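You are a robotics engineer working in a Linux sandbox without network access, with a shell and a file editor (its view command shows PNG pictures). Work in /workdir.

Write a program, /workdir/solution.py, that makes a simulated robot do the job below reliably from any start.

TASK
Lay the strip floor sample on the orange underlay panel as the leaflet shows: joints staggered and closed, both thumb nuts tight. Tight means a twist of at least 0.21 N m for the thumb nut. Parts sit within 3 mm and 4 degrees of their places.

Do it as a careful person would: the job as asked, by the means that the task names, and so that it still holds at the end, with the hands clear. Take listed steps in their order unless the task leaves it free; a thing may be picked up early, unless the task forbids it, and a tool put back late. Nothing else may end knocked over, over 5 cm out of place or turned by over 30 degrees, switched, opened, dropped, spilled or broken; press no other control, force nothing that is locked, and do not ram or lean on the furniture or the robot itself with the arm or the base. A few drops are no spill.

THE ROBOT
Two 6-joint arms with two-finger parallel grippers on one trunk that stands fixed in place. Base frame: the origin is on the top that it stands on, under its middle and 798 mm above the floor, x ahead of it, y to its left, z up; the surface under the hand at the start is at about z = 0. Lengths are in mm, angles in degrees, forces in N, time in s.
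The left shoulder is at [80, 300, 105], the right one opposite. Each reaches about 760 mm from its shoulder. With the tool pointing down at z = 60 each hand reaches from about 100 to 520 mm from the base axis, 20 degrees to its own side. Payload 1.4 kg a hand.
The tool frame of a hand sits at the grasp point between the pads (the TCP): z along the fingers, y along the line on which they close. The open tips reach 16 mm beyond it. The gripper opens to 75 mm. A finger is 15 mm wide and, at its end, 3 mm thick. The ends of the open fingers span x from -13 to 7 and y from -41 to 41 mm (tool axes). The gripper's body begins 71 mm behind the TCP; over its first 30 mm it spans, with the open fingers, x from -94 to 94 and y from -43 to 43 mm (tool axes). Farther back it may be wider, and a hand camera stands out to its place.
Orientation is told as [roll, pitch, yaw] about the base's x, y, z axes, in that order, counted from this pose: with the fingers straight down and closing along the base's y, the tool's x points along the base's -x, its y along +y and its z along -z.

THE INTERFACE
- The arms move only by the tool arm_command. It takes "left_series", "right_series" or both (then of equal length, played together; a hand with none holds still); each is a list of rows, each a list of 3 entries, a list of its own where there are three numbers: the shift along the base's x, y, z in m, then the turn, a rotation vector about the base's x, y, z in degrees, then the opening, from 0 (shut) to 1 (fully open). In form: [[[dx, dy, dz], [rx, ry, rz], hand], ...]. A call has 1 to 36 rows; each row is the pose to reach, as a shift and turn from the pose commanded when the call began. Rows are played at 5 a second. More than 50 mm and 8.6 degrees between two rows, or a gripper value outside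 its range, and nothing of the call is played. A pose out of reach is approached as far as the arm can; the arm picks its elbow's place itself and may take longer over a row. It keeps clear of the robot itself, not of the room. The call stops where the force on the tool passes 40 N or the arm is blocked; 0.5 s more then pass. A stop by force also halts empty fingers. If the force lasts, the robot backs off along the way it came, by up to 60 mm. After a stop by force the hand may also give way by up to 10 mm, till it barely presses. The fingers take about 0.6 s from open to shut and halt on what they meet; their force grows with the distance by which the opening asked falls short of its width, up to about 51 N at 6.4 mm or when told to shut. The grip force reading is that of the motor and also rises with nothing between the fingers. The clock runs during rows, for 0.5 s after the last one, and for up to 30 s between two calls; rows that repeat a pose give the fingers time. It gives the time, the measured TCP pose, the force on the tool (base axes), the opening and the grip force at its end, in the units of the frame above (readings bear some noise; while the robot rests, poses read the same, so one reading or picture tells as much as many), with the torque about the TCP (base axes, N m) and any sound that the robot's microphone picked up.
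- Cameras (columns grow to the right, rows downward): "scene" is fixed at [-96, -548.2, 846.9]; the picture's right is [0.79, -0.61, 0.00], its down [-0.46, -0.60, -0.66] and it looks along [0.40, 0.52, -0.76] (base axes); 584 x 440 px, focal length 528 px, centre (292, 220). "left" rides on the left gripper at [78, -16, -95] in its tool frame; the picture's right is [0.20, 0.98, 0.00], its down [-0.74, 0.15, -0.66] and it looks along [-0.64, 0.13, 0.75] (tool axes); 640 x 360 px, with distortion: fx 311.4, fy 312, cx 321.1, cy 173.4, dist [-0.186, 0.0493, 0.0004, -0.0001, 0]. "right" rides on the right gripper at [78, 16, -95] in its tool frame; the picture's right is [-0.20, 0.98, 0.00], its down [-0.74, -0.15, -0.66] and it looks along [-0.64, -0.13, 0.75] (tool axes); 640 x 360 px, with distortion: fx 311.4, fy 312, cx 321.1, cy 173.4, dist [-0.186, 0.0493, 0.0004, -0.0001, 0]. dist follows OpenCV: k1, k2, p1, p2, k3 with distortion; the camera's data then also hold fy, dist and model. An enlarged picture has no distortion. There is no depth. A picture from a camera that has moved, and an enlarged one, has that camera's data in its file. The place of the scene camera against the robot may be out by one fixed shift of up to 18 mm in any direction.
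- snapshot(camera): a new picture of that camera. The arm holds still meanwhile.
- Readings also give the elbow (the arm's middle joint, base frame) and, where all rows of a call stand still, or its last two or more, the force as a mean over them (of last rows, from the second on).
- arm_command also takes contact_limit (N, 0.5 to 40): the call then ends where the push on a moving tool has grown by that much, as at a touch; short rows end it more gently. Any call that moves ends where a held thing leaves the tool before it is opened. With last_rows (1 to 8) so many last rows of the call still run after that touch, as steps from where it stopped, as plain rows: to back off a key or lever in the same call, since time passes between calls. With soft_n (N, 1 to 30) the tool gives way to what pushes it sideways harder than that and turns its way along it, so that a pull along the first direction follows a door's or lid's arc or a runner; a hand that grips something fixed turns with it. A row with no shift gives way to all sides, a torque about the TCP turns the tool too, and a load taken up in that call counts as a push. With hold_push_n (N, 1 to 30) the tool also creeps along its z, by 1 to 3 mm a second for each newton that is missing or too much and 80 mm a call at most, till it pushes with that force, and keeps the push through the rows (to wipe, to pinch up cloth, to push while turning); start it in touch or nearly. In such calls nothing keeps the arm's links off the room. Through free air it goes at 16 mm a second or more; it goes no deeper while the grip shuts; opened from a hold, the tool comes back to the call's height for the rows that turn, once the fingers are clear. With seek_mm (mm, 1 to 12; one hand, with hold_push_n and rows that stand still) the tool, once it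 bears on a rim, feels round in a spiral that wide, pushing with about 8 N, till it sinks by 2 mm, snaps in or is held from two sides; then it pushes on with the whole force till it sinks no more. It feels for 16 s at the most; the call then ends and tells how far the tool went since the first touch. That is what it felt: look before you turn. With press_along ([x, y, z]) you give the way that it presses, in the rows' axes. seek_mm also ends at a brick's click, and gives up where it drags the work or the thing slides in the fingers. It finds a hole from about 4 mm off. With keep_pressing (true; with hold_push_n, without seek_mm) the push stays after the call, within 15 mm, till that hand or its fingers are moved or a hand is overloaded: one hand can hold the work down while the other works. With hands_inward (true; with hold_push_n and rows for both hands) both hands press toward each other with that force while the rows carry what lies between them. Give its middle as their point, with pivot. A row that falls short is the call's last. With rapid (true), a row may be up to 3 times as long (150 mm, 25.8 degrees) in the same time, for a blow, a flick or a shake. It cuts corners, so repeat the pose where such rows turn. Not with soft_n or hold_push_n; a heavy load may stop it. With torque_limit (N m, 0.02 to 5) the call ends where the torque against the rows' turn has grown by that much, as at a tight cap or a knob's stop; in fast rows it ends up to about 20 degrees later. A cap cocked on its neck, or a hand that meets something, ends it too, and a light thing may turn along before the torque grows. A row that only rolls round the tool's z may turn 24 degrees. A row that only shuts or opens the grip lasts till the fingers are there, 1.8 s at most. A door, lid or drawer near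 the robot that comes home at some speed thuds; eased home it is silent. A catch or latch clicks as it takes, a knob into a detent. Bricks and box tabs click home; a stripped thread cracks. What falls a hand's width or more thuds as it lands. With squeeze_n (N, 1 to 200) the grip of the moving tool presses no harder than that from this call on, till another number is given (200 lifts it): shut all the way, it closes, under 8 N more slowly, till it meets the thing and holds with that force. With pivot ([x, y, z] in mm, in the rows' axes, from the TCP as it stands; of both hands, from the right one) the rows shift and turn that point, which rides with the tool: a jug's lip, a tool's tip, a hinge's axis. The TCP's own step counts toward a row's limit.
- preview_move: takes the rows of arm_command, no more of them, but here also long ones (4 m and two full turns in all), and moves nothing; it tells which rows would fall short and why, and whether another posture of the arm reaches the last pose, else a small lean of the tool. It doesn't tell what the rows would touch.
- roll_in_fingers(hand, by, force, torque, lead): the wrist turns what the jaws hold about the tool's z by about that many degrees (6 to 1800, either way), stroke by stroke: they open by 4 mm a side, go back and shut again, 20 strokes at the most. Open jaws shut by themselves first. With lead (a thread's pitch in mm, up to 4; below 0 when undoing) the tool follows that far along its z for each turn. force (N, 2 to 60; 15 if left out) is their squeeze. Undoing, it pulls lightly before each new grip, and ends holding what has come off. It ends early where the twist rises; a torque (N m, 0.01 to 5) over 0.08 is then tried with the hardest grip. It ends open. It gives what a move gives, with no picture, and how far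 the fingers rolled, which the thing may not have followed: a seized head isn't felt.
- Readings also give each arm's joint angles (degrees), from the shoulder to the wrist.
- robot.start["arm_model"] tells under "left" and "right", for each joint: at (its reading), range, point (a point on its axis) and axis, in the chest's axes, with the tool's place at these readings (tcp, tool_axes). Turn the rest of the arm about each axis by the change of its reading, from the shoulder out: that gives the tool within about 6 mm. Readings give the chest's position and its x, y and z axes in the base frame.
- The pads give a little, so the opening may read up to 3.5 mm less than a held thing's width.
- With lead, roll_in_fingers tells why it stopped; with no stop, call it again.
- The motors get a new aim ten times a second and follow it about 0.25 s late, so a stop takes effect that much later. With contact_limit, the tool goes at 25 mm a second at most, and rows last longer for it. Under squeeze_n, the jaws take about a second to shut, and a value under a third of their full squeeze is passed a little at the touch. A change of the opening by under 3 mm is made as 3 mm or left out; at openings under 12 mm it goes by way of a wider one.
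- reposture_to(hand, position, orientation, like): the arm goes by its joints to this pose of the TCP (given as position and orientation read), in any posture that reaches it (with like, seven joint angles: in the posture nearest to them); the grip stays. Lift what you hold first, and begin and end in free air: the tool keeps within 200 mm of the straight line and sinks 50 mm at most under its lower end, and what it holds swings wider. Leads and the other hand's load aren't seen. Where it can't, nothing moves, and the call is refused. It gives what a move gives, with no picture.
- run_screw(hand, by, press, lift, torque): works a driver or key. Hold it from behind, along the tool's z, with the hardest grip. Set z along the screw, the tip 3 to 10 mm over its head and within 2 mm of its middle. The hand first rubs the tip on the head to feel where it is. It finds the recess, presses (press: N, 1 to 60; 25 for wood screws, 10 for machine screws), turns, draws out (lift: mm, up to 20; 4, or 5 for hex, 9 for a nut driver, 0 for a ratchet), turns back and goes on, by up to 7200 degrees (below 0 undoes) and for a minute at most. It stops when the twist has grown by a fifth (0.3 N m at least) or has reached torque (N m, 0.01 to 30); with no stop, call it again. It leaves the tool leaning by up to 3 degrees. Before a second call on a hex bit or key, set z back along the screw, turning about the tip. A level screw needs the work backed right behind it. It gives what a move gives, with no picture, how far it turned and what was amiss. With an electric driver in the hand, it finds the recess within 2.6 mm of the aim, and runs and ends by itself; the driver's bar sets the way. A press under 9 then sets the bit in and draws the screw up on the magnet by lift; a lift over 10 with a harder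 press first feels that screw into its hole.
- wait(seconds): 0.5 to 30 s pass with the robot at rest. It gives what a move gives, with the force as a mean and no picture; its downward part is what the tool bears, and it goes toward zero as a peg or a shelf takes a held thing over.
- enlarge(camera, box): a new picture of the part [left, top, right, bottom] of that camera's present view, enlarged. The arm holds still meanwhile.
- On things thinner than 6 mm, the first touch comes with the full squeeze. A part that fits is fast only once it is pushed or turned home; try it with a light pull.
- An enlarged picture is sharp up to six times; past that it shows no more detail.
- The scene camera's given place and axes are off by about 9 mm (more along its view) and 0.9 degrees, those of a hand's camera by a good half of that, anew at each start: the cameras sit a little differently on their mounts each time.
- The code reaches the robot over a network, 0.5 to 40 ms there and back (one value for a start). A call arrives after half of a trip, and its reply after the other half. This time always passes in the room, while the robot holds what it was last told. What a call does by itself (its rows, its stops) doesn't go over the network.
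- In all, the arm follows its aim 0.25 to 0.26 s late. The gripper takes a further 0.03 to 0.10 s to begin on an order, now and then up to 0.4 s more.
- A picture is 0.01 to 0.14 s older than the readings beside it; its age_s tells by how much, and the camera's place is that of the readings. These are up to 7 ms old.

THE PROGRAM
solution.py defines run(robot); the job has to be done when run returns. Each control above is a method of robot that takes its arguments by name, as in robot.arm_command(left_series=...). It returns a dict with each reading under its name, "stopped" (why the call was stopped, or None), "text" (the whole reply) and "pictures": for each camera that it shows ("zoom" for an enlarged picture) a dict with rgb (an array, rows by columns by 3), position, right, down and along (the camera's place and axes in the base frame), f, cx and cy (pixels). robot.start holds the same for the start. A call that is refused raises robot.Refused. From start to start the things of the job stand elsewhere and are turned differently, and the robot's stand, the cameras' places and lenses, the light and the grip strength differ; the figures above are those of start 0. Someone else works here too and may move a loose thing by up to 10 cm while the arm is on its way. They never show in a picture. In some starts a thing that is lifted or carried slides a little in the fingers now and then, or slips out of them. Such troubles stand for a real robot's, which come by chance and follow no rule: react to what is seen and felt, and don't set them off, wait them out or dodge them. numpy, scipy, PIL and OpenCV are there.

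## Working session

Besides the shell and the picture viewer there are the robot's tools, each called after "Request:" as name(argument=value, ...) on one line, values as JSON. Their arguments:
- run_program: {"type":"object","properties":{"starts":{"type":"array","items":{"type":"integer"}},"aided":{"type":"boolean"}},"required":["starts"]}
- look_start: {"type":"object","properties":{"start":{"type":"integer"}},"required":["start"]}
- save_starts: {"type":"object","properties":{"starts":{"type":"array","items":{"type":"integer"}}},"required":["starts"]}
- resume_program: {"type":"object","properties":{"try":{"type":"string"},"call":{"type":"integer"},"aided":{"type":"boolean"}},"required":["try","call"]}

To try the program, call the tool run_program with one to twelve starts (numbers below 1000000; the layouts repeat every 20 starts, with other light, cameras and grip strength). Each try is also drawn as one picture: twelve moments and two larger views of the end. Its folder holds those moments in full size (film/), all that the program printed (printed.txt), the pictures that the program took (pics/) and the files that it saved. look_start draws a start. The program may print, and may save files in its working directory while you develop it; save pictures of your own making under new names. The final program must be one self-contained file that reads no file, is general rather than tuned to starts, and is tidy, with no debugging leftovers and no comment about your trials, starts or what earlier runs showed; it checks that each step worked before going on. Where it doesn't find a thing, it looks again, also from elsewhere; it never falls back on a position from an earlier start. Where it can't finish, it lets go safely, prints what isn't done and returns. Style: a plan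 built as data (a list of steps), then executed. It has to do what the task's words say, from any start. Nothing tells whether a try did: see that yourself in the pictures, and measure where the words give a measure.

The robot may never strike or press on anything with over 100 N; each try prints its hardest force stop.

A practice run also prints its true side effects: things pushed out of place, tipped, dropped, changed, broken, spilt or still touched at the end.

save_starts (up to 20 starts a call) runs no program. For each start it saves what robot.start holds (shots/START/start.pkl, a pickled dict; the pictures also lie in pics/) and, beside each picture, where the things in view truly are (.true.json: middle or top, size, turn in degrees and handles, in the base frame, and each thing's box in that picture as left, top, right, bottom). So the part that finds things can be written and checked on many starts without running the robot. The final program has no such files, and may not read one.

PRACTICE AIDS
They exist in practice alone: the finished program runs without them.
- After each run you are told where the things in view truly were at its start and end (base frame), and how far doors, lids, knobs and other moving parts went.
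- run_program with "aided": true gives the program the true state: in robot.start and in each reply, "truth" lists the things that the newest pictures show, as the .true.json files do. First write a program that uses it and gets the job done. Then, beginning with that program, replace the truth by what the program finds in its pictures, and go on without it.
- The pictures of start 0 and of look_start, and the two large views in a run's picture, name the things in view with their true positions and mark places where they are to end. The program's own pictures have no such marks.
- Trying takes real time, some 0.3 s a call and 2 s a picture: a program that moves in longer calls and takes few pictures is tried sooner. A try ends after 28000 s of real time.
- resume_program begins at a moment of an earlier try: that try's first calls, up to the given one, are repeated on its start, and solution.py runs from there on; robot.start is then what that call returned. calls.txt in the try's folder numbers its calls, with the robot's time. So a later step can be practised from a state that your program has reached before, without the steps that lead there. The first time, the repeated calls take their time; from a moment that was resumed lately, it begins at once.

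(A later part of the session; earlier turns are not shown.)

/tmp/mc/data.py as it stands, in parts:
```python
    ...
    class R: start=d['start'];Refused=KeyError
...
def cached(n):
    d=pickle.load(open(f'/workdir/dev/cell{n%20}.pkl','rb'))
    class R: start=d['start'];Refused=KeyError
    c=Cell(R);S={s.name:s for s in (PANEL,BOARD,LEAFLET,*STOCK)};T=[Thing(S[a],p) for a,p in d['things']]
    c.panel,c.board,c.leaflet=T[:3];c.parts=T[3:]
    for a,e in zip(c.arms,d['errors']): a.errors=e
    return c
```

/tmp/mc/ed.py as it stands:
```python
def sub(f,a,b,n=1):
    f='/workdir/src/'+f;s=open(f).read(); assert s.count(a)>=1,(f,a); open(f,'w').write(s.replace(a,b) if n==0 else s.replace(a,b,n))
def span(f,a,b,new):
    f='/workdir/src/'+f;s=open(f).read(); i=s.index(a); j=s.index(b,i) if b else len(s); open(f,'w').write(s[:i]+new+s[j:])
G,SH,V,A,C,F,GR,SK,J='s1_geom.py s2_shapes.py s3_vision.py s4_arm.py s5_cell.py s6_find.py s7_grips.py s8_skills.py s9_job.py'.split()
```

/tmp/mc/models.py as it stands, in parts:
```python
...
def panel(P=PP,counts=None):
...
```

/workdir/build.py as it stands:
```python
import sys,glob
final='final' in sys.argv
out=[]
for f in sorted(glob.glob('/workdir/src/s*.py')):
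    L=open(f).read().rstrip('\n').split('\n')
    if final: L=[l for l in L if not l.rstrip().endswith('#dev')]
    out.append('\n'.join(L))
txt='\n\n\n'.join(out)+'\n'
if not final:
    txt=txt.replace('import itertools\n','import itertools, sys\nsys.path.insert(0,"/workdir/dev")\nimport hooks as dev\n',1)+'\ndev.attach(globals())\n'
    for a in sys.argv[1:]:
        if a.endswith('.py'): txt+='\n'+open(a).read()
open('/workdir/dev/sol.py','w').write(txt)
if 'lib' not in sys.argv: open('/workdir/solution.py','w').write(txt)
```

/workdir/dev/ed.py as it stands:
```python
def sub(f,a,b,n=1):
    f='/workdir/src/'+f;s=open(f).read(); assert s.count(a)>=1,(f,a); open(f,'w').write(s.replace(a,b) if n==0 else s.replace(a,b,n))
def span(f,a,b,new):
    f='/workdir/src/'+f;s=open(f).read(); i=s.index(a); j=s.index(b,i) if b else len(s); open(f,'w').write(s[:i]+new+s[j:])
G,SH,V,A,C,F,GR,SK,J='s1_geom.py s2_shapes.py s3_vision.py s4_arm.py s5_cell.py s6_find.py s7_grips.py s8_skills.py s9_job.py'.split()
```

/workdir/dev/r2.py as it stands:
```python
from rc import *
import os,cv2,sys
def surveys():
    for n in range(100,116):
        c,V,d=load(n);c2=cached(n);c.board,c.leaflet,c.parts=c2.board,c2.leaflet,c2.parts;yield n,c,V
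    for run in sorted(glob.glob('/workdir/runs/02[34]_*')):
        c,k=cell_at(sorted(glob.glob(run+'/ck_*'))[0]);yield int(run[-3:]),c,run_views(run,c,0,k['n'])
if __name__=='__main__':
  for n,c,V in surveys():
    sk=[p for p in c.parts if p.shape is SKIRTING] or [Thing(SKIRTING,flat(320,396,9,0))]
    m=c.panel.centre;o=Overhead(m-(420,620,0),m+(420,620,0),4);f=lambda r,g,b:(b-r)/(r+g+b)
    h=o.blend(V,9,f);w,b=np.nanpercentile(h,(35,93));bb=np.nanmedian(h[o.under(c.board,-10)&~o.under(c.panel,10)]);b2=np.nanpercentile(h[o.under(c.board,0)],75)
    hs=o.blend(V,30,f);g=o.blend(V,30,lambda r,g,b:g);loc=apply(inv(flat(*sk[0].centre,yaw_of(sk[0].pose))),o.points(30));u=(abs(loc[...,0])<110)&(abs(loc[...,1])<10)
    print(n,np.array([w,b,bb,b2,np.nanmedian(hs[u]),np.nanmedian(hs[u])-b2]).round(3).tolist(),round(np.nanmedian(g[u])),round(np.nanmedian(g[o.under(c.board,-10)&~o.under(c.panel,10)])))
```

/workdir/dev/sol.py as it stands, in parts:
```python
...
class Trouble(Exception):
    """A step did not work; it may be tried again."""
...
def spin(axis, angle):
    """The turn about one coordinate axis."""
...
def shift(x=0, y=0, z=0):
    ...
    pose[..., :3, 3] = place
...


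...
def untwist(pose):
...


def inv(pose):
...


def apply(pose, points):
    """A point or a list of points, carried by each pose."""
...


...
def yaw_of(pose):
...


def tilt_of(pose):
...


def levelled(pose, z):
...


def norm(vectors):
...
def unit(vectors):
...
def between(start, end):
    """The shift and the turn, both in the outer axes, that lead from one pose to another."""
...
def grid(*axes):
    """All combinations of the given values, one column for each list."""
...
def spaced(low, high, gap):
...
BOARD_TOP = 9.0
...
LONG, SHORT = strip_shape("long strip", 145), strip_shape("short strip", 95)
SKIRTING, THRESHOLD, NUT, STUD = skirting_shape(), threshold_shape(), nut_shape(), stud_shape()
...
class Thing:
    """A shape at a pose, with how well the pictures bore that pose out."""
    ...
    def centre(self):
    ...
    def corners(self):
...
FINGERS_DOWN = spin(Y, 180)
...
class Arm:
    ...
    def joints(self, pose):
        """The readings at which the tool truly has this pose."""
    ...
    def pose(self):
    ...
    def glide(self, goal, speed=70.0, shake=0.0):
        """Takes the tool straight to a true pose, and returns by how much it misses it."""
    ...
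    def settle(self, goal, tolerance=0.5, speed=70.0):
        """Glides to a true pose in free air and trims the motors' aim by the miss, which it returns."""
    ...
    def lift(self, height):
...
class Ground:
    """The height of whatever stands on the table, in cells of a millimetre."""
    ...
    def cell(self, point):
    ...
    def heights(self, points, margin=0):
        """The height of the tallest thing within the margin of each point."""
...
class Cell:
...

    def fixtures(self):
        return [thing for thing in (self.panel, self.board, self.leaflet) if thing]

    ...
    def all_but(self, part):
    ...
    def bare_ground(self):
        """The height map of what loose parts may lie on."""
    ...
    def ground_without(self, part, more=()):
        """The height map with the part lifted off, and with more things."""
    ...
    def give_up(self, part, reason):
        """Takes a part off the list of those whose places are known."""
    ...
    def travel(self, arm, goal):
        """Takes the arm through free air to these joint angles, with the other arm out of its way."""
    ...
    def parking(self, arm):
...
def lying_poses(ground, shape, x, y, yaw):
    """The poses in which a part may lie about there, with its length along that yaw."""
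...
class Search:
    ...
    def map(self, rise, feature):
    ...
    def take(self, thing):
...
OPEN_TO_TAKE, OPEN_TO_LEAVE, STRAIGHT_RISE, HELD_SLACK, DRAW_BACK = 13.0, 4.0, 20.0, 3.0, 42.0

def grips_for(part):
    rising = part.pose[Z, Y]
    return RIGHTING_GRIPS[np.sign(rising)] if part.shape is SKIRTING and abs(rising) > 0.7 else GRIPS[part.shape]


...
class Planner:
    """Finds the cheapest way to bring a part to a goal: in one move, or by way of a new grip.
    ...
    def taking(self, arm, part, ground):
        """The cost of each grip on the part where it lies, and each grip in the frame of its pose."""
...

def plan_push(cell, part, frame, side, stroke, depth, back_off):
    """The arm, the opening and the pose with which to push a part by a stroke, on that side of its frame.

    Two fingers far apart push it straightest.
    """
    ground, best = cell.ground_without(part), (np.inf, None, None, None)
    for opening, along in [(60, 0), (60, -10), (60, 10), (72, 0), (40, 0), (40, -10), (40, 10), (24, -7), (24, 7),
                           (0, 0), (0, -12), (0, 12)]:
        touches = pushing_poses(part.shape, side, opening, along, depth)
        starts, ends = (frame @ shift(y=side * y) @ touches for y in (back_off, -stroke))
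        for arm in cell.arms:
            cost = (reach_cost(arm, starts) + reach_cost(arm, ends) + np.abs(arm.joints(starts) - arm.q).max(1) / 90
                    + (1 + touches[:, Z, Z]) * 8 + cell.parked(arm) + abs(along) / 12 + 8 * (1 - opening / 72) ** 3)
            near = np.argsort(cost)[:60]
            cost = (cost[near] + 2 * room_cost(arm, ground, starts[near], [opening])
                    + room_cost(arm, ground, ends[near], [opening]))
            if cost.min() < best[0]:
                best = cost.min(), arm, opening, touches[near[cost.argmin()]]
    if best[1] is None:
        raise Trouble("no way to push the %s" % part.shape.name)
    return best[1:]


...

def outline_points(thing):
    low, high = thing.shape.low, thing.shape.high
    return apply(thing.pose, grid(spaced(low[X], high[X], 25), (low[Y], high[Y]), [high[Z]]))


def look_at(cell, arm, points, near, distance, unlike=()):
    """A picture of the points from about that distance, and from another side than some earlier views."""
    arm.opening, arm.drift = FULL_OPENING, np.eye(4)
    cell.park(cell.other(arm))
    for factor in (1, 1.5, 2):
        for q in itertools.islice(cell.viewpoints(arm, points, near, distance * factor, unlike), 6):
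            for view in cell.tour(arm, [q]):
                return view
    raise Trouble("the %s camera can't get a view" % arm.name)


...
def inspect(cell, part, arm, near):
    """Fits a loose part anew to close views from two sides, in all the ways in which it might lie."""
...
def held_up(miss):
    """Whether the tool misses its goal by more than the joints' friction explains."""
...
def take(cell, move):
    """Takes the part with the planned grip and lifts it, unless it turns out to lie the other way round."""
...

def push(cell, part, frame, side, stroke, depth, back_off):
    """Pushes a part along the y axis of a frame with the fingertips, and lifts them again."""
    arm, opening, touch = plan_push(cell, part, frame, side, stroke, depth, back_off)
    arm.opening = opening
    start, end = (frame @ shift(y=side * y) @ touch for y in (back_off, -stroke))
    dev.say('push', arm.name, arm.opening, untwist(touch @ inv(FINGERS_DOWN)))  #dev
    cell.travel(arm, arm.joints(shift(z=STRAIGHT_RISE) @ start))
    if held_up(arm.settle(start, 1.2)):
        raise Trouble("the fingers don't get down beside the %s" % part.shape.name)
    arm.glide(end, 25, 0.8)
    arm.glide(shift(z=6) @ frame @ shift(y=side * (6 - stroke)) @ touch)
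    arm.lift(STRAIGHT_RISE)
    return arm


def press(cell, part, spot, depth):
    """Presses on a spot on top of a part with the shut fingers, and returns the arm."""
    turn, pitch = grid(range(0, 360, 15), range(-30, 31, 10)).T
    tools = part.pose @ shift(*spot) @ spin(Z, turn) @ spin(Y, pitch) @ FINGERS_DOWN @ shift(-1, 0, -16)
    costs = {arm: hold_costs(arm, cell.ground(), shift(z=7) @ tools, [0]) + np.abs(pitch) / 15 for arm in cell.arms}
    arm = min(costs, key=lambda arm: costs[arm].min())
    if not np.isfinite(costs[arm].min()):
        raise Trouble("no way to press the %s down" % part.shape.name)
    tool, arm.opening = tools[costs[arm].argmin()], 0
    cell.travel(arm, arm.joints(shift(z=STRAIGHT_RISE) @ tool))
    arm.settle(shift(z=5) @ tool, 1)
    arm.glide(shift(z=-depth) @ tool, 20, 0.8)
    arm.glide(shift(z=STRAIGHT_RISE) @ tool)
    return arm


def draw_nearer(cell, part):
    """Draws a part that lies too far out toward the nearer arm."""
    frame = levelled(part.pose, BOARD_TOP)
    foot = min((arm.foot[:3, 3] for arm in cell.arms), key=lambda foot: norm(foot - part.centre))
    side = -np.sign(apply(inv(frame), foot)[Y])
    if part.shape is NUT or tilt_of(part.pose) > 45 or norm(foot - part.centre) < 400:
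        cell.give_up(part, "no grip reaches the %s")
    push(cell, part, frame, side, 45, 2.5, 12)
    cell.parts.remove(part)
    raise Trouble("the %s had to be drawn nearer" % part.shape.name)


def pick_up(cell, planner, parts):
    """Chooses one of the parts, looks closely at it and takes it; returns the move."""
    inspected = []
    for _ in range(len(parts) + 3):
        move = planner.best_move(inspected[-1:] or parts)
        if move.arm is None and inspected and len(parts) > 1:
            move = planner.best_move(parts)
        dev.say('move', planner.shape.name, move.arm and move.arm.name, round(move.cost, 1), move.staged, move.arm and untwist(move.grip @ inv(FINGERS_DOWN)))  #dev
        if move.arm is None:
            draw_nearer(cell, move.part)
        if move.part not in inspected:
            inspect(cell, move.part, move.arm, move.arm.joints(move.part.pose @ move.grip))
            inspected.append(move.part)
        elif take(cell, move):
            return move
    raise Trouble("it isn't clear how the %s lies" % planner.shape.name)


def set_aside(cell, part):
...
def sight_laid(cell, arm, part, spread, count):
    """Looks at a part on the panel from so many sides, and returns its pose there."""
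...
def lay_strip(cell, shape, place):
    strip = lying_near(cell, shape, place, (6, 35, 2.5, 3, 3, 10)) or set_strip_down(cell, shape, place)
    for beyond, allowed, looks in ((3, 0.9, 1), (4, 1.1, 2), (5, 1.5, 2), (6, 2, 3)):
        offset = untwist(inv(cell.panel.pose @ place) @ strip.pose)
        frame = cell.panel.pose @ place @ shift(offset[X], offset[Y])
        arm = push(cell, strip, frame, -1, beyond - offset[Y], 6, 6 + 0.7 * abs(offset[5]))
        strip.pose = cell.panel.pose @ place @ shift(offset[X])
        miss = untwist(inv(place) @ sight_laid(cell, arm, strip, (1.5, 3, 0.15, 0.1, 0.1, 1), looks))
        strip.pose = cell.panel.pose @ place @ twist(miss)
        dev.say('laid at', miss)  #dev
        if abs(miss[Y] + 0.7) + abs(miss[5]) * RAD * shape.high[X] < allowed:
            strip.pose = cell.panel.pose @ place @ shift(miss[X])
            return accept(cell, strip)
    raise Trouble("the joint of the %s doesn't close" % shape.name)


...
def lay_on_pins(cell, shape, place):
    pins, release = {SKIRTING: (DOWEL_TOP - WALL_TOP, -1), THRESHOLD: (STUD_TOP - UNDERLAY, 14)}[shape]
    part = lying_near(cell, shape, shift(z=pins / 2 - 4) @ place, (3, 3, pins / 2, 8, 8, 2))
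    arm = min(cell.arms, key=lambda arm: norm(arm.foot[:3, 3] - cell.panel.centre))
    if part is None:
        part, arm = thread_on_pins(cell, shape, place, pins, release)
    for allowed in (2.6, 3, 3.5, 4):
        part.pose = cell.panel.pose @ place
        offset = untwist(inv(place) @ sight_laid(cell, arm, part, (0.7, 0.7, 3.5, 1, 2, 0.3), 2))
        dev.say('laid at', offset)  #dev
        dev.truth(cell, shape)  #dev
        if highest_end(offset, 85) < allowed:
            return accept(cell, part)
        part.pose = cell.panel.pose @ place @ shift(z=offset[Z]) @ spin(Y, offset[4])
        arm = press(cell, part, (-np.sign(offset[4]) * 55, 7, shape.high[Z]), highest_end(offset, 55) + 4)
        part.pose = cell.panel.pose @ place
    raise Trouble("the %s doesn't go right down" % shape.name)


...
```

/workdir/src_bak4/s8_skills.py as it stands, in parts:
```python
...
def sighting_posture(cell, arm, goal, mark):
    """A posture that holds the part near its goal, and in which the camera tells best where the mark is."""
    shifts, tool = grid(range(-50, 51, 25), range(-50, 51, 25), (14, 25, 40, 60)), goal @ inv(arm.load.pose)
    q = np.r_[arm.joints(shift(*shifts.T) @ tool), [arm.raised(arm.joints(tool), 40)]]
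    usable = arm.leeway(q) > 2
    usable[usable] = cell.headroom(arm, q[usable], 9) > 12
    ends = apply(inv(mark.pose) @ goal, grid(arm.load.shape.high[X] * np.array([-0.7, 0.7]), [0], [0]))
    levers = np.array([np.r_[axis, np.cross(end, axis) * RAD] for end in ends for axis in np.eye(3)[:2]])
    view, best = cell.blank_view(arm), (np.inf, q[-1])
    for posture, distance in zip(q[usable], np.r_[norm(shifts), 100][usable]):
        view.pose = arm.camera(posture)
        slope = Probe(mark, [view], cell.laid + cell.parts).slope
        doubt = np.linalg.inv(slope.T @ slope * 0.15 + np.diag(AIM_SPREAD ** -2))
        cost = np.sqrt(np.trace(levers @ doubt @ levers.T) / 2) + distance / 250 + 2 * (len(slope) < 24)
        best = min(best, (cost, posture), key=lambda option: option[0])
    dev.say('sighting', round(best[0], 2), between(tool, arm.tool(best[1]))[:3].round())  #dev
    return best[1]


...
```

```bash
cd /workdir; export OMP_NUM_THREADS=1 OPENBLAS_NUM_THREADS=1; cat > /tmp/e.py <<'E'
import sys; sys.path.insert(0,'/workdir/dev')
from ed import *
span(GR,'def plan_push(','        touches = pushing_poses','''# Openings, and places along a part, with which to push it: two fingers far apart push it straightest.
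STRAIGHT_PUSHES = [(60, 0), (60, -10), (60, 10), (72, 0), (40, 0), (40, -10), (40, 10), (24, -7), (24, 7),
                   (0, 0), (0, -12), (0, 12)]


def plan_push(cell, part, frame, side, stroke, depth, back_off, contacts):
    """The arm, the opening and the pose with which to push a part by a stroke, on that side of its frame."""
    ground, best = cell.ground_without(part), (np.inf, None, None, None)
    for opening, along in contacts:
''')
open(GR,'a').write('''

def shoves(cell, part, frame):
    """The sides, strokes and contacts for pushes that leave a part easier to take, best first.

    A push in the middle shifts it, and one near an end turns it.
    """
    half, ground, options = part.shape.high[X], cell.ground_without(part), []
    planner, low = Planner(cell, part.shape), part.centre[Z] - part.shape.centre[Z] + 4
    for side, end in itertools.product((-1, 1), (0, -1, 1)):
        pivot = shift(-0.45 * end * half)
        change = pivot @ spin(Z, -32 * side * end) @ inv(pivot) if end else shift(y=-45 * side)
        after = Thing(part.shape, frame @ change @ inv(frame) @ part.pose)
        if ground.heights(outline_points(after), 3).max() < low:
            reach = [apply(inv(after.pose), arm.foot[:3, 3]) for arm in cell.arms]
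            cost = min(min(planner.taking(arm, after, ground)[0].min(), 60) + norm(foot) / 20 + abs(foot[Y]) / 20
                       for arm, foot in zip(cell.arms, reach))
            options.append((cost, side, 0.72 * half if end else 45, [(0, 0.75 * end * half)] if end else STRAIGHT_PUSHES))
    return [option[1:] for option in sorted(options)]
''')
span(SK,'def outline_points','def look_at','')
sub(GR,'def grips_for(part):','''def outline_points(thing):
    low, high = thing.shape.low, thing.shape.high
    return apply(thing.pose, grid(spaced(low[X], high[X], 25), (low[Y], high[Y]), [high[Z]]))


def grips_for(part):''')
sub(SK,'def push(cell, part, frame, side, stroke, depth, back_off):','def push(cell, part, frame, side, stroke, depth, back_off, contacts=STRAIGHT_PUSHES):')
sub(SK,'plan_push(cell, part, frame, side, stroke, depth, back_off)','plan_push(cell, part, frame, side, stroke, depth, back_off, contacts)')
span(SK,'def draw_nearer','def pick_up','''def shove(cell, part):
    """Pushes a part that no grip reaches into a better position, where it has to be found anew."""
    frame = levelled(part.pose, max(BOARD_TOP, part.corners[:, Z].min()))
    for side, stroke, contacts in shoves(cell, part, frame) if part.shape is not NUT and tilt_of(part.pose) < 45 else ():
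        try:
            plan_push(cell, part, frame, side, stroke, 2.5, 12, contacts)
        except Trouble:
            continue
        dev.say('shove', side, stroke, contacts[0], part.centre, yaw_of(part.pose))  #dev
        push(cell, part, frame, side, stroke, 2.5, 12, contacts)
        cell.parts.remove(part)
        raise Trouble("the %s had to be pushed within reach" % part.shape.name)
    cell.give_up(part, "no grip reaches the %s")


''')
sub(SK,'''        if move.arm is None:
            draw_nearer(cell, move.part)
        if move.part not in inspected:
            inspect(cell, move.part, move.arm, move.arm.joints(move.part.pose @ move.grip))
            inspected.append(move.part)
        elif take(cell, move):
''','''        if move.part not in inspected:
            arm = move.arm or cell.nearest_arm(move.part)
            inspect(cell, move.part, arm, arm.joints(move.part.pose @ move.grip) if move.arm else arm.q)
            inspected.append(move.part)
        elif move.arm is None:
            shove(cell, move.part)
        elif take(cell, move):
''')
sub(C,'''    def fixtures(self):''','''    def nearest_arm(self, thing):
        return min(self.arms, key=lambda arm: norm(arm.foot[:3, 3] - thing.centre))

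    def fixtures(self):''')
sub(J,'''    arm = min(cell.arms, key=lambda arm: norm(arm.foot[:3, 3] - cell.panel.centre))
''','''    arm = cell.nearest_arm(cell.panel)
''')
E
python3 /tmp/e.py; python3 build.py lib; sed -n '/^def plan_push/,/^def shoves/p' src/s7*.py | head -30; cat dev/data.py | head -40
```

```text
def plan_push(cell, part, frame, side, stroke, depth, back_off, contacts):
    """The arm, the opening and the pose with which to push a part by a stroke, on that side of its frame."""
    ground, best = cell.ground_without(part), (np.inf, None, None, None)
    for opening, along in contacts:
        touches = pushing_poses(part.shape, side, opening, along, depth)
        starts, ends = (frame @ shift(y=side * y) @ touches for y in (back_off, -stroke))
        for arm in cell.arms:
            cost = (reach_cost(arm, starts) + reach_cost(arm, ends) + np.abs(arm.joints(starts) - arm.q).max(1) / 90
                    + (1 + touches[:, Z, Z]) * 8 + cell.parked(arm) + abs(along) / 12 + 8 * (1 - opening / 72) ** 3)
            near = np.argsort(cost)[:60]
            cost = (cost[near] + 2 * room_cost(arm, ground, starts[near], [opening])
                    + room_cost(arm, ground, ends[near], [opening]))
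            if cost.min() < best[0]:
                best = cost.min(), arm, opening, touches[near[cost.argmin()]]
    if best[1] is None:
        raise Trouble("no way to push the %s" % part.shape.name)
    return best[1:]
import pickle,glob,json,numpy as np,sol,re
from sol import *
from mont import mont
def load(run):
    if isinstance(run,int): run=sorted(glob.glob(f'/workdir/runs/*_start{run}/survey.pkl'))[-1]
    d=pickle.load(open(run,'rb'))
    class R: start=d['start'];Refused=KeyError
    c=Cell(R);c.panel=Thing(PANEL,d['panel'])
    for a,e in zip(c.arms,d['errors']): a.errors=e
    V=[]
    for v in d['views']:
        a=c.arms[v['arm']=='right'];w=View(v['pic'],a.camera(v['q']));w.arm,w.q=a,v['q'];w.cover(a.blinds(),2);V.append(w)
    return c,V,d
AB={'long floor strip':LONG,'short floor strip':SHORT,'skirting board':SKIRTING,'threshold bar':THRESHOLD,'thumb nut':NUT,'blue work board':BOARD,'strip floor leaflet':LEAFLET}
def truth(n,panel):
    T={}
    for c in ['scene','left','right']:
        for t in json.load(open(f'/workdir/shots/{n%20}/pics/000_{c}.true.json'))['things']: T[t['name'],tuple(t['centre'])]=t
    p=[t for t in T.values() if t['name']=='underlay panel'][0]
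    G=levelled(panel,0)@inv(flat(p['centre'][0],p['centre'][1],0,p['yaw']))
    return [(AB[t['name']],apply(G,t['centre']),t['yaw']+yaw_of(G),t['tilt']) for t in T.values() if t['name'] in AB]
def crops(things,views,n=4,size=200,scale=2,others=()):
    ims=[]
    for v in best_views(things[0],views,n):
        px=v.pixels(things[0].corners);cx=(px.min(0)+px.max(0))/2;r=max((px.max(0)-px.min(0)).max()/2+10,30);s=size*scale/2/r
        im=dev.draw(v,things,s,others=others)
        M=np.float32([[1,0,size*scale/2-cx[0]*s],[0,1,size*scale/2-cx[1]*s]]);ims.append(cv2.warpAffine(im,M,(size*scale,)*2))
    return ims+[np.zeros((size*scale,size*scale,3),np.uint8)]*(n-len(ims))
def cached(n):
    d=pickle.load(open(f'/workdir/dev/cell{n%20}.pkl','rb'))
    class R: start=d['start'];Refused=KeyError
    c=Cell(R);S={s.name:s for s in (PANEL,BOARD,LEAFLET,*STOCK)};T=[Thing(S[a],p) for a,p in d['things']]
    c.panel,c.board,c.leaflet=T[:3];c.parts=T[3:]
    for a,e in zip(c.arms,d['errors']): a.errors=e
    return c
```

```bash
cd /workdir; export OMP_NUM_THREADS=1 OPENBLAS_NUM_THREADS=1; cat > /tmp/e.py <<'E'
import sys; sys.path.insert(0,'/workdir/dev')
from ed import *
span(GR,'def shoves(',None,'''def plan_shove(cell, part):
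    """The push that leaves a flat part easiest to take: in its middle, which shifts it, or near an end, which turns it."""
    frame, half = levelled(part.pose, max(BOARD_TOP, part.corners[:, Z].min())), part.shape.high[X]
    planner, ground, options = Planner(cell, part.shape), cell.ground_without(part), []
    for side, end in itertools.product((-1, 1), (0, -1, 1)):
        pivot = shift(-0.45 * end * half)
        change = pivot @ spin(Z, -32 * side * end) @ inv(pivot) if end else shift(y=-45 * side)
        after = Thing(part.shape, frame @ change @ inv(frame) @ part.pose)
        if ground.heights(outline_points(after), 3).max() < part.pose[Z, 3] + 4:
            feet = [apply(inv(after.pose), arm.foot[:3, 3]) for arm in cell.arms]
            cost = min(min(planner.taking(arm, after, ground)[0].min(), 60) + (norm(foot) + abs(foot[Y])) / 20
                       for arm, foot in zip(cell.arms, feet))
            stroke, contacts = (0.72 * half, [(0, 0.75 * end * half)]) if end else (45, STRAIGHT_PUSHES)
            options.append((cost, side, stroke, contacts))
            dev.G.setdefault('after', {})[side, contacts[0]] = after  #dev
    for _, side, stroke, contacts in sorted(options):
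        with contextlib.suppress(Trouble):
            dev.G['chosen'] = dev.G['after'][side, contacts[0]]  #dev
            dev.say('shove', side, stroke, contacts[0], part.centre, yaw_of(part.pose))  #dev
            return plan_push(cell, part, frame, side, stroke, 2.5, 12, contacts)
    return None
''')
sub(GR,'''def plan_push(cell, part, frame, side, stroke, depth, back_off, contacts):
    """The arm, the opening and the pose with which to push a part by a stroke, on that side of its frame."""
    ground, best = cell.ground_without(part), (np.inf, None, None, None)
''','''def plan_push(cell, part, frame, side, stroke, depth, back_off, contacts=STRAIGHT_PUSHES):
    """The best way to push a part by a stroke, on that side (-1 or 1) of the y axis of a frame."""
    ground, best = cell.ground_without(part), (np.inf, None)
''')
sub(GR,'''                best = cost.min(), arm, opening, touches[near[cost.argmin()]]
''','''                best = cost.min(), Push(part, arm, opening, starts[near[cost.argmin()]], ends[near[cost.argmin()]])
''')
sub(GR,'''    return best[1:]
''','''    return best[1]
''')
sub(GR,'''# Openings, and places along''','''Push = collections.namedtuple("Push", "part arm opening start end")
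# Openings, and places along''')
span(SK,'def push(cell','def press(','''def push(cell, plan):
    """Pushes a part with the fingertips, and lifts them again."""
    arm = plan.arm
    arm.opening = plan.opening
    dev.say('push', arm.name, arm.opening, untwist(inv(plan.part.pose) @ plan.start @ inv(FINGERS_DOWN)))  #dev
    cell.travel(arm, arm.joints(shift(z=STRAIGHT_RISE) @ plan.start))
    if held_up(arm.settle(plan.start, 1.2)):
        raise Trouble("the fingers don't get down beside the %s" % plan.part.shape.name)
    arm.glide(plan.end, 25, 0.8)
    arm.glide(shift(*6 * (unit(between(plan.end, plan.start)[:3]) + (0, 0, 1))) @ plan.end)
    arm.lift(STRAIGHT_RISE)


''')
span(SK,'def shove(','def pick_up','''def shove(cell, part):
    """Pushes a part that no grip reaches into a better position, where it has to be found anew."""
    plan = plan_shove(cell, part) if part.shape is not NUT and tilt_of(part.pose) < 45 else None
    if plan is None:
        cell.give_up(part, "no grip reaches the %s")
    push(cell, plan)
    cell.parts.remove(part)
    raise Trouble("the %s had to be pushed within reach" % part.shape.name)


''')
sub(J,'''        arm = push(cell, strip, frame, -1, beyond - offset[Y], 6, 6 + 0.7 * abs(offset[5]))
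''','''        plan = plan_push(cell, strip, frame, -1, beyond - offset[Y], 6, 6 + 0.7 * abs(offset[5]))
        push(cell, plan)
''')
sub(J,'sight_laid(cell, arm, strip,','sight_laid(cell, plan.arm, strip,')
E
python3 /tmp/e.py; python3 build.py lib; cat > dev/sh.py <<'E'
import sys,os
from data import *
os.chdir('/tmp/dry');dev.say=lambda *a:0
for n in map(int,sys.argv[1:]):
    c=cached(n);c.sure=True;R=np.random.default_rng(n)
    for a in c.arms: a.q=a.aim=c.parking(a)
    for trial in range(10):
        shape=[SHORT,SHORT,LONG,THRESHOLD][trial%4];p=[p for p in c.parts if p.shape is shape][0];old=p.pose
        pl=Planner(c,shape)
        def tk(p): return min(pl.taking(a,p,c.ground_without(p))[0].min() for a in c.arms)
        for _ in range(300):
            x,y,yaw=(R.uniform(560,680),R.uniform(-480,480),R.uniform(0,360)) if trial<8 else (R.uniform(100,250),R.uniform(-480,480),R.uniform(0,360))
            P=lying_poses(c.bare_ground(),shape,x,y,yaw)[0];g=Ground(c.all_but(p),bare=True);pts=apply(P,grid(*(spaced(l,h,8) for l,h in zip(p.shape.low,p.shape.high))))
            if g.heights(pts,3).max()<10 and np.hypot(pts[:,0]-60,np.abs(pts[:,1])-300).min()>50 and np.hypot(pts[:,0],pts[:,1]).min()>60:
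                p.pose=P
                if not np.isfinite(tk(p)): break
        else: p.pose=old;continue
        s=f'{n} {shape.name[:5]}'
        for k in range(5):
            s+=f' ({p.centre[0]:.0f},{p.centre[1]:.0f},{p.centre[2]:.0f},{yaw_of(p.pose):.0f})'
            if np.isfinite(tk(p)): s+=f' OK {tk(p):.0f}';break
            r=plan_shove(c,p)
            if r is None: s+=' NONE';break
            a=dev.G['chosen'];p.pose=lying_poses(c.bare_ground(),shape,*a.centre[:2],yaw_of(a.pose))[0]
        print(s,flush=True);p.pose=old
E
cd dev; (timeout 400 python3 sh.py 15 3 > /tmp/o1 2>&1) & (timeout 400 python3 sh.py 9 13 > /tmp/o2 2>&1); wait; cat /tmp/o1 /tmp/o2 | cut -c1-160
```

```text
Traceback (most recent call last):
  File "/workdir/dev/sh.py", line 22, in <module>
    r=plan_shove(c,p)
      ^^^^^^^^^^
NameError: name 'plan_shove' is not defined. Did you mean: 'plan_strokes'?
Traceback (most recent call last):
  File "/workdir/dev/sh.py", line 22, in <module>
    r=plan_shove(c,p)
      ^^^^^^^^^^
NameError: name 'plan_shove' is not defined. Did you mean: 'plan_strokes'?Traceback (most recent call last):
  File "/tmp/e.py", line 3, in <module>
    span(GR,'def shoves(',None,'''def plan_shove(cell, part):
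    ~~~~^^^^^^^^^^^^^^^^^^^^^^^^^^^^^^^^^^^^^^^^^^^^^^^^^^^^^
        """The push that leaves a flat part easiest to take: in its middle, which shifts it, or near an end, which turns it."""
        ^^^^^^^^^^^^^^^^^^^^^^^^^^^^^^^^^^^^^^^^^^^^^^^^^^^^^^^^^^^^^^^^^^^^^^^^^^^^^^^^^^^^^^^^^^^^^^^^^^^^^^^^^^^^^^^^^^^^^^^
    ...<18 lines>...
        return None
        ^^^^^^^^^^^
    ''')
    ^^^^
  File "/workdir/dev/ed.py", line 4, in span
    f='/workdir/src/'+f;s=open(f).read(); i=s.index(a); j=s.index(b,i) if b else len(s); open(f,'w').write(s[:i]+new+s[j:])
                                            ~~~~~~~^^^
ValueError: substring not found
```

```bash
cd /workdir; export OMP_NUM_THREADS=1 OPENBLAS_NUM_THREADS=1; ls; cat dev/ed.py; rm -f s7_grips.py; printf '\n\ndef shoves(\n' >> src/s7_grips.py; python3 /tmp/e.py && python3 build.py lib;  cd dev; (timeout 400 python3 sh.py 15 3 > /tmp/o1 2>&1) & (timeout 400 python3 sh.py 9 13 > /tmp/o2 2>&1); wait; cat /tmp/o1 /tmp/o2 | cut -c1-160
```

```text
build.py
dev
pics
runs
s7_grips.py
shots
solution.py
src
src_bak1
src_bak2
src_bak3
src_bak4
src_bak5
start0
tab.py
def sub(f,a,b,n=1):
    f='/workdir/src/'+f;s=open(f).read(); assert s.count(a)>=1,(f,a); open(f,'w').write(s.replace(a,b) if n==0 else s.replace(a,b,n))
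def span(f,a,b,new):
    f='/workdir/src/'+f;s=open(f).read(); i=s.index(a); j=s.index(b,i) if b else len(s); open(f,'w').write(s[:i]+new+s[j:])
G,SH,V,A,C,F,GR,SK,J='s1_geom.py s2_shapes.py s3_vision.py s4_arm.py s5_cell.py s6_find.py s7_grips.py s8_skills.py s9_job.py'.split()
15 short (626,428,9,119) (619,421,9,151) OK 9
15 short (667,-393,9,-135) (660,-381,9,-167) OK 7
15 long  (609,457,9,-81) (589,460,14,-113) OK 7
15 thres (657,476,9,165) NONE
15 short (617,480,9,145) (613,471,9,177) OK 9
15 short (586,166,18,-97) (573,171,18,-129) OK 4
15 long  (616,443,9,90) (601,447,14,58) OK 7
15 thres (663,454,9,174) NONE
15 short (130,-375,9,146) (127,-385,9,178) OK 6
15 short (161,274,14,-131) NONE
3 short (615,-326,9,-96) (603,-321,9,-128) OK 3
3 short (651,-450,9,-105) (637,-451,9,-73) OK 11
3 long  (580,237,9,-89) NONE
3 thres (602,-398,9,70) (577,-379,9,38) OK 2
3 short (672,329,9,-92) (659,333,9,-124) OK 10
3 short (660,307,9,91) (650,305,9,123) OK 7
3 long  (665,-427,9,-148) NONE
3 thres (608,334,9,85) NONE
3 short (98,-153,9,-83) (85,-151,9,-115) OK 2
3 short (132,365,9,167) NONE
9 short (654,466,9,-5) (657,476,9,-37) (661,485,9,-5) (664,494,9,-37) NONE
9 short (664,397,9,-105) (653,404,9,-137) OK 8
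9 long  (650,326,9,112) (637,316,9,144) OK 6
9 thres (670,370,9,102) (638,372,9,70) OK 8
9 short (655,-403,9,-91) (664,-401,9,-59) OK 11
9 short (681,385,9,109) (673,379,9,141) (669,371,9,173) OK 9
9 long  (667,461,9,21) NONE
9 thres (664,312,9,-110) NONE
9 short (157,363,9,76) (169,356,9,44) OK 4
9 short (153,-303,9,118) (143,-306,9,86) NONE
13 short (633,-479,9,-32) (640,-472,9,-64) NONE
13 short (676,-206,9,-67) (684,-200,9,-35) (680,-213,9,-3) OK 10
13 long  (568,-60,18,-66) (553,-73,18,-34) OK 3
13 thres (663,-123,9,96) NONE
13 short (630,-301,9,-75) (619,-308,9,-43) OK 5
13 short (613,-37,9,109) (627,-37,9,77) (638,-44,9,45) (645,-56,9,13) OK 7
13 long  (659,-400,9,-161) NONE
13 thres (658,5,14,-177) (669,-25,14,-145) OK 16
13 short (101,-230,9,152) NONE
13 short (134,229,9,-92) (121,225,9,-60) OK 3
```

```bash
cd /workdir; export OMP_NUM_THREADS=1 OPENBLAS_NUM_THREADS=1; python3 build.py; cd dev; (timeout 300 python3 dry.py 15 -q > /tmp/o1 2>&1) & (timeout 300 python3 dry.py 9 -q > /tmp/o2 2>&1); wait; cat /tmp/o1 /tmp/o2 | cut -c1-200; cat r4.py; cd ..; rm -rf src_bak5; cp -r src src_bak5
```

```text
layout 15
   move long strip left 14.2 True
   move long strip left 14.2 True
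   move short strip right 13.1 True
   move short strip right 13.1 True
   move short strip None inf True
   move short strip None inf True
   FAIL row 4, left strip the short strip had to be pushed within reach []
   move long strip left 14.4 True
   move long strip left 14.4 True
   move threshold bar right 13.9 True
   move threshold bar right 13.9 True
   calls 549 pics 100 t 1374 cpu 33
layout 9
   move long strip left 13.6 True
   move long strip left 13.6 True
   move skirting left 31.0 True
   move skirting left 31.0 True
   calls 519 pics 95 t 1341 cpu 32
# finding regression on all recorded surveys
from r2 import *
import time
dev.say=lambda *a:0
os.chdir('/tmp')
part=int(sys.argv[1])
for i,(n,c,V) in enumerate(surveys()):
    if i%2!=part: continue
    t=time.time();old=c.parts;c.parts=[];m=c.board.centre;dev.G['cand']=[]
    F=Search(c,V,np.array([0,m[1]-600,0]),m+(370,600,0),False).find(STOCK if '-a' in sys.argv else {SKIRTING:1},[]);C=dev.G['cand']
    out=[]
    for sh in STOCK if '-a' in sys.argv else [SKIRTING]:
        o=[]
        for x in [x for x in F if x.shape is sh]+sorted([x for x in C if x.shape is sh and not any(overlap(x,f) for f in F)],key=lambda x:-quality(x))[:1]:
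            e=min([norm(y.centre-x.centre) for y in old if y.shape is sh]+[999])
            o.append((f"{quality(x)*100:.0f}" if x in F else f"({quality(x)*100:.0f})")+(f"[{e:.0f}mm]" if x in F and e>3 else '')+(f' m{x.merit:.0f}' if sh is SKIRTING else ''))
        out.append(sh.name[:3]+' '+' '.join(o)+(' MISSING' if sum(x.shape is sh for x in F)<STOCK[sh] else ''))
    print(n,f'{time.time()-t:.0f}s',len(C),' | '.join(out),flush=True)
```

```bash
cd /workdir/dev; export OMP_NUM_THREADS=1 OPENBLAS_NUM_THREADS=1; cp sol.py /tmp/sol_keep.py; (nohup sh -c 'nice -n 19 python3 r4.py 0 -a > /tmp/r4_0.txt 2>&1; nice -n 19 python3 r4.py 1 -a > /tmp/r4_1.txt 2>&1' > /dev/null 2>&1 &); sleep 2; echo started
```

```text
started
```

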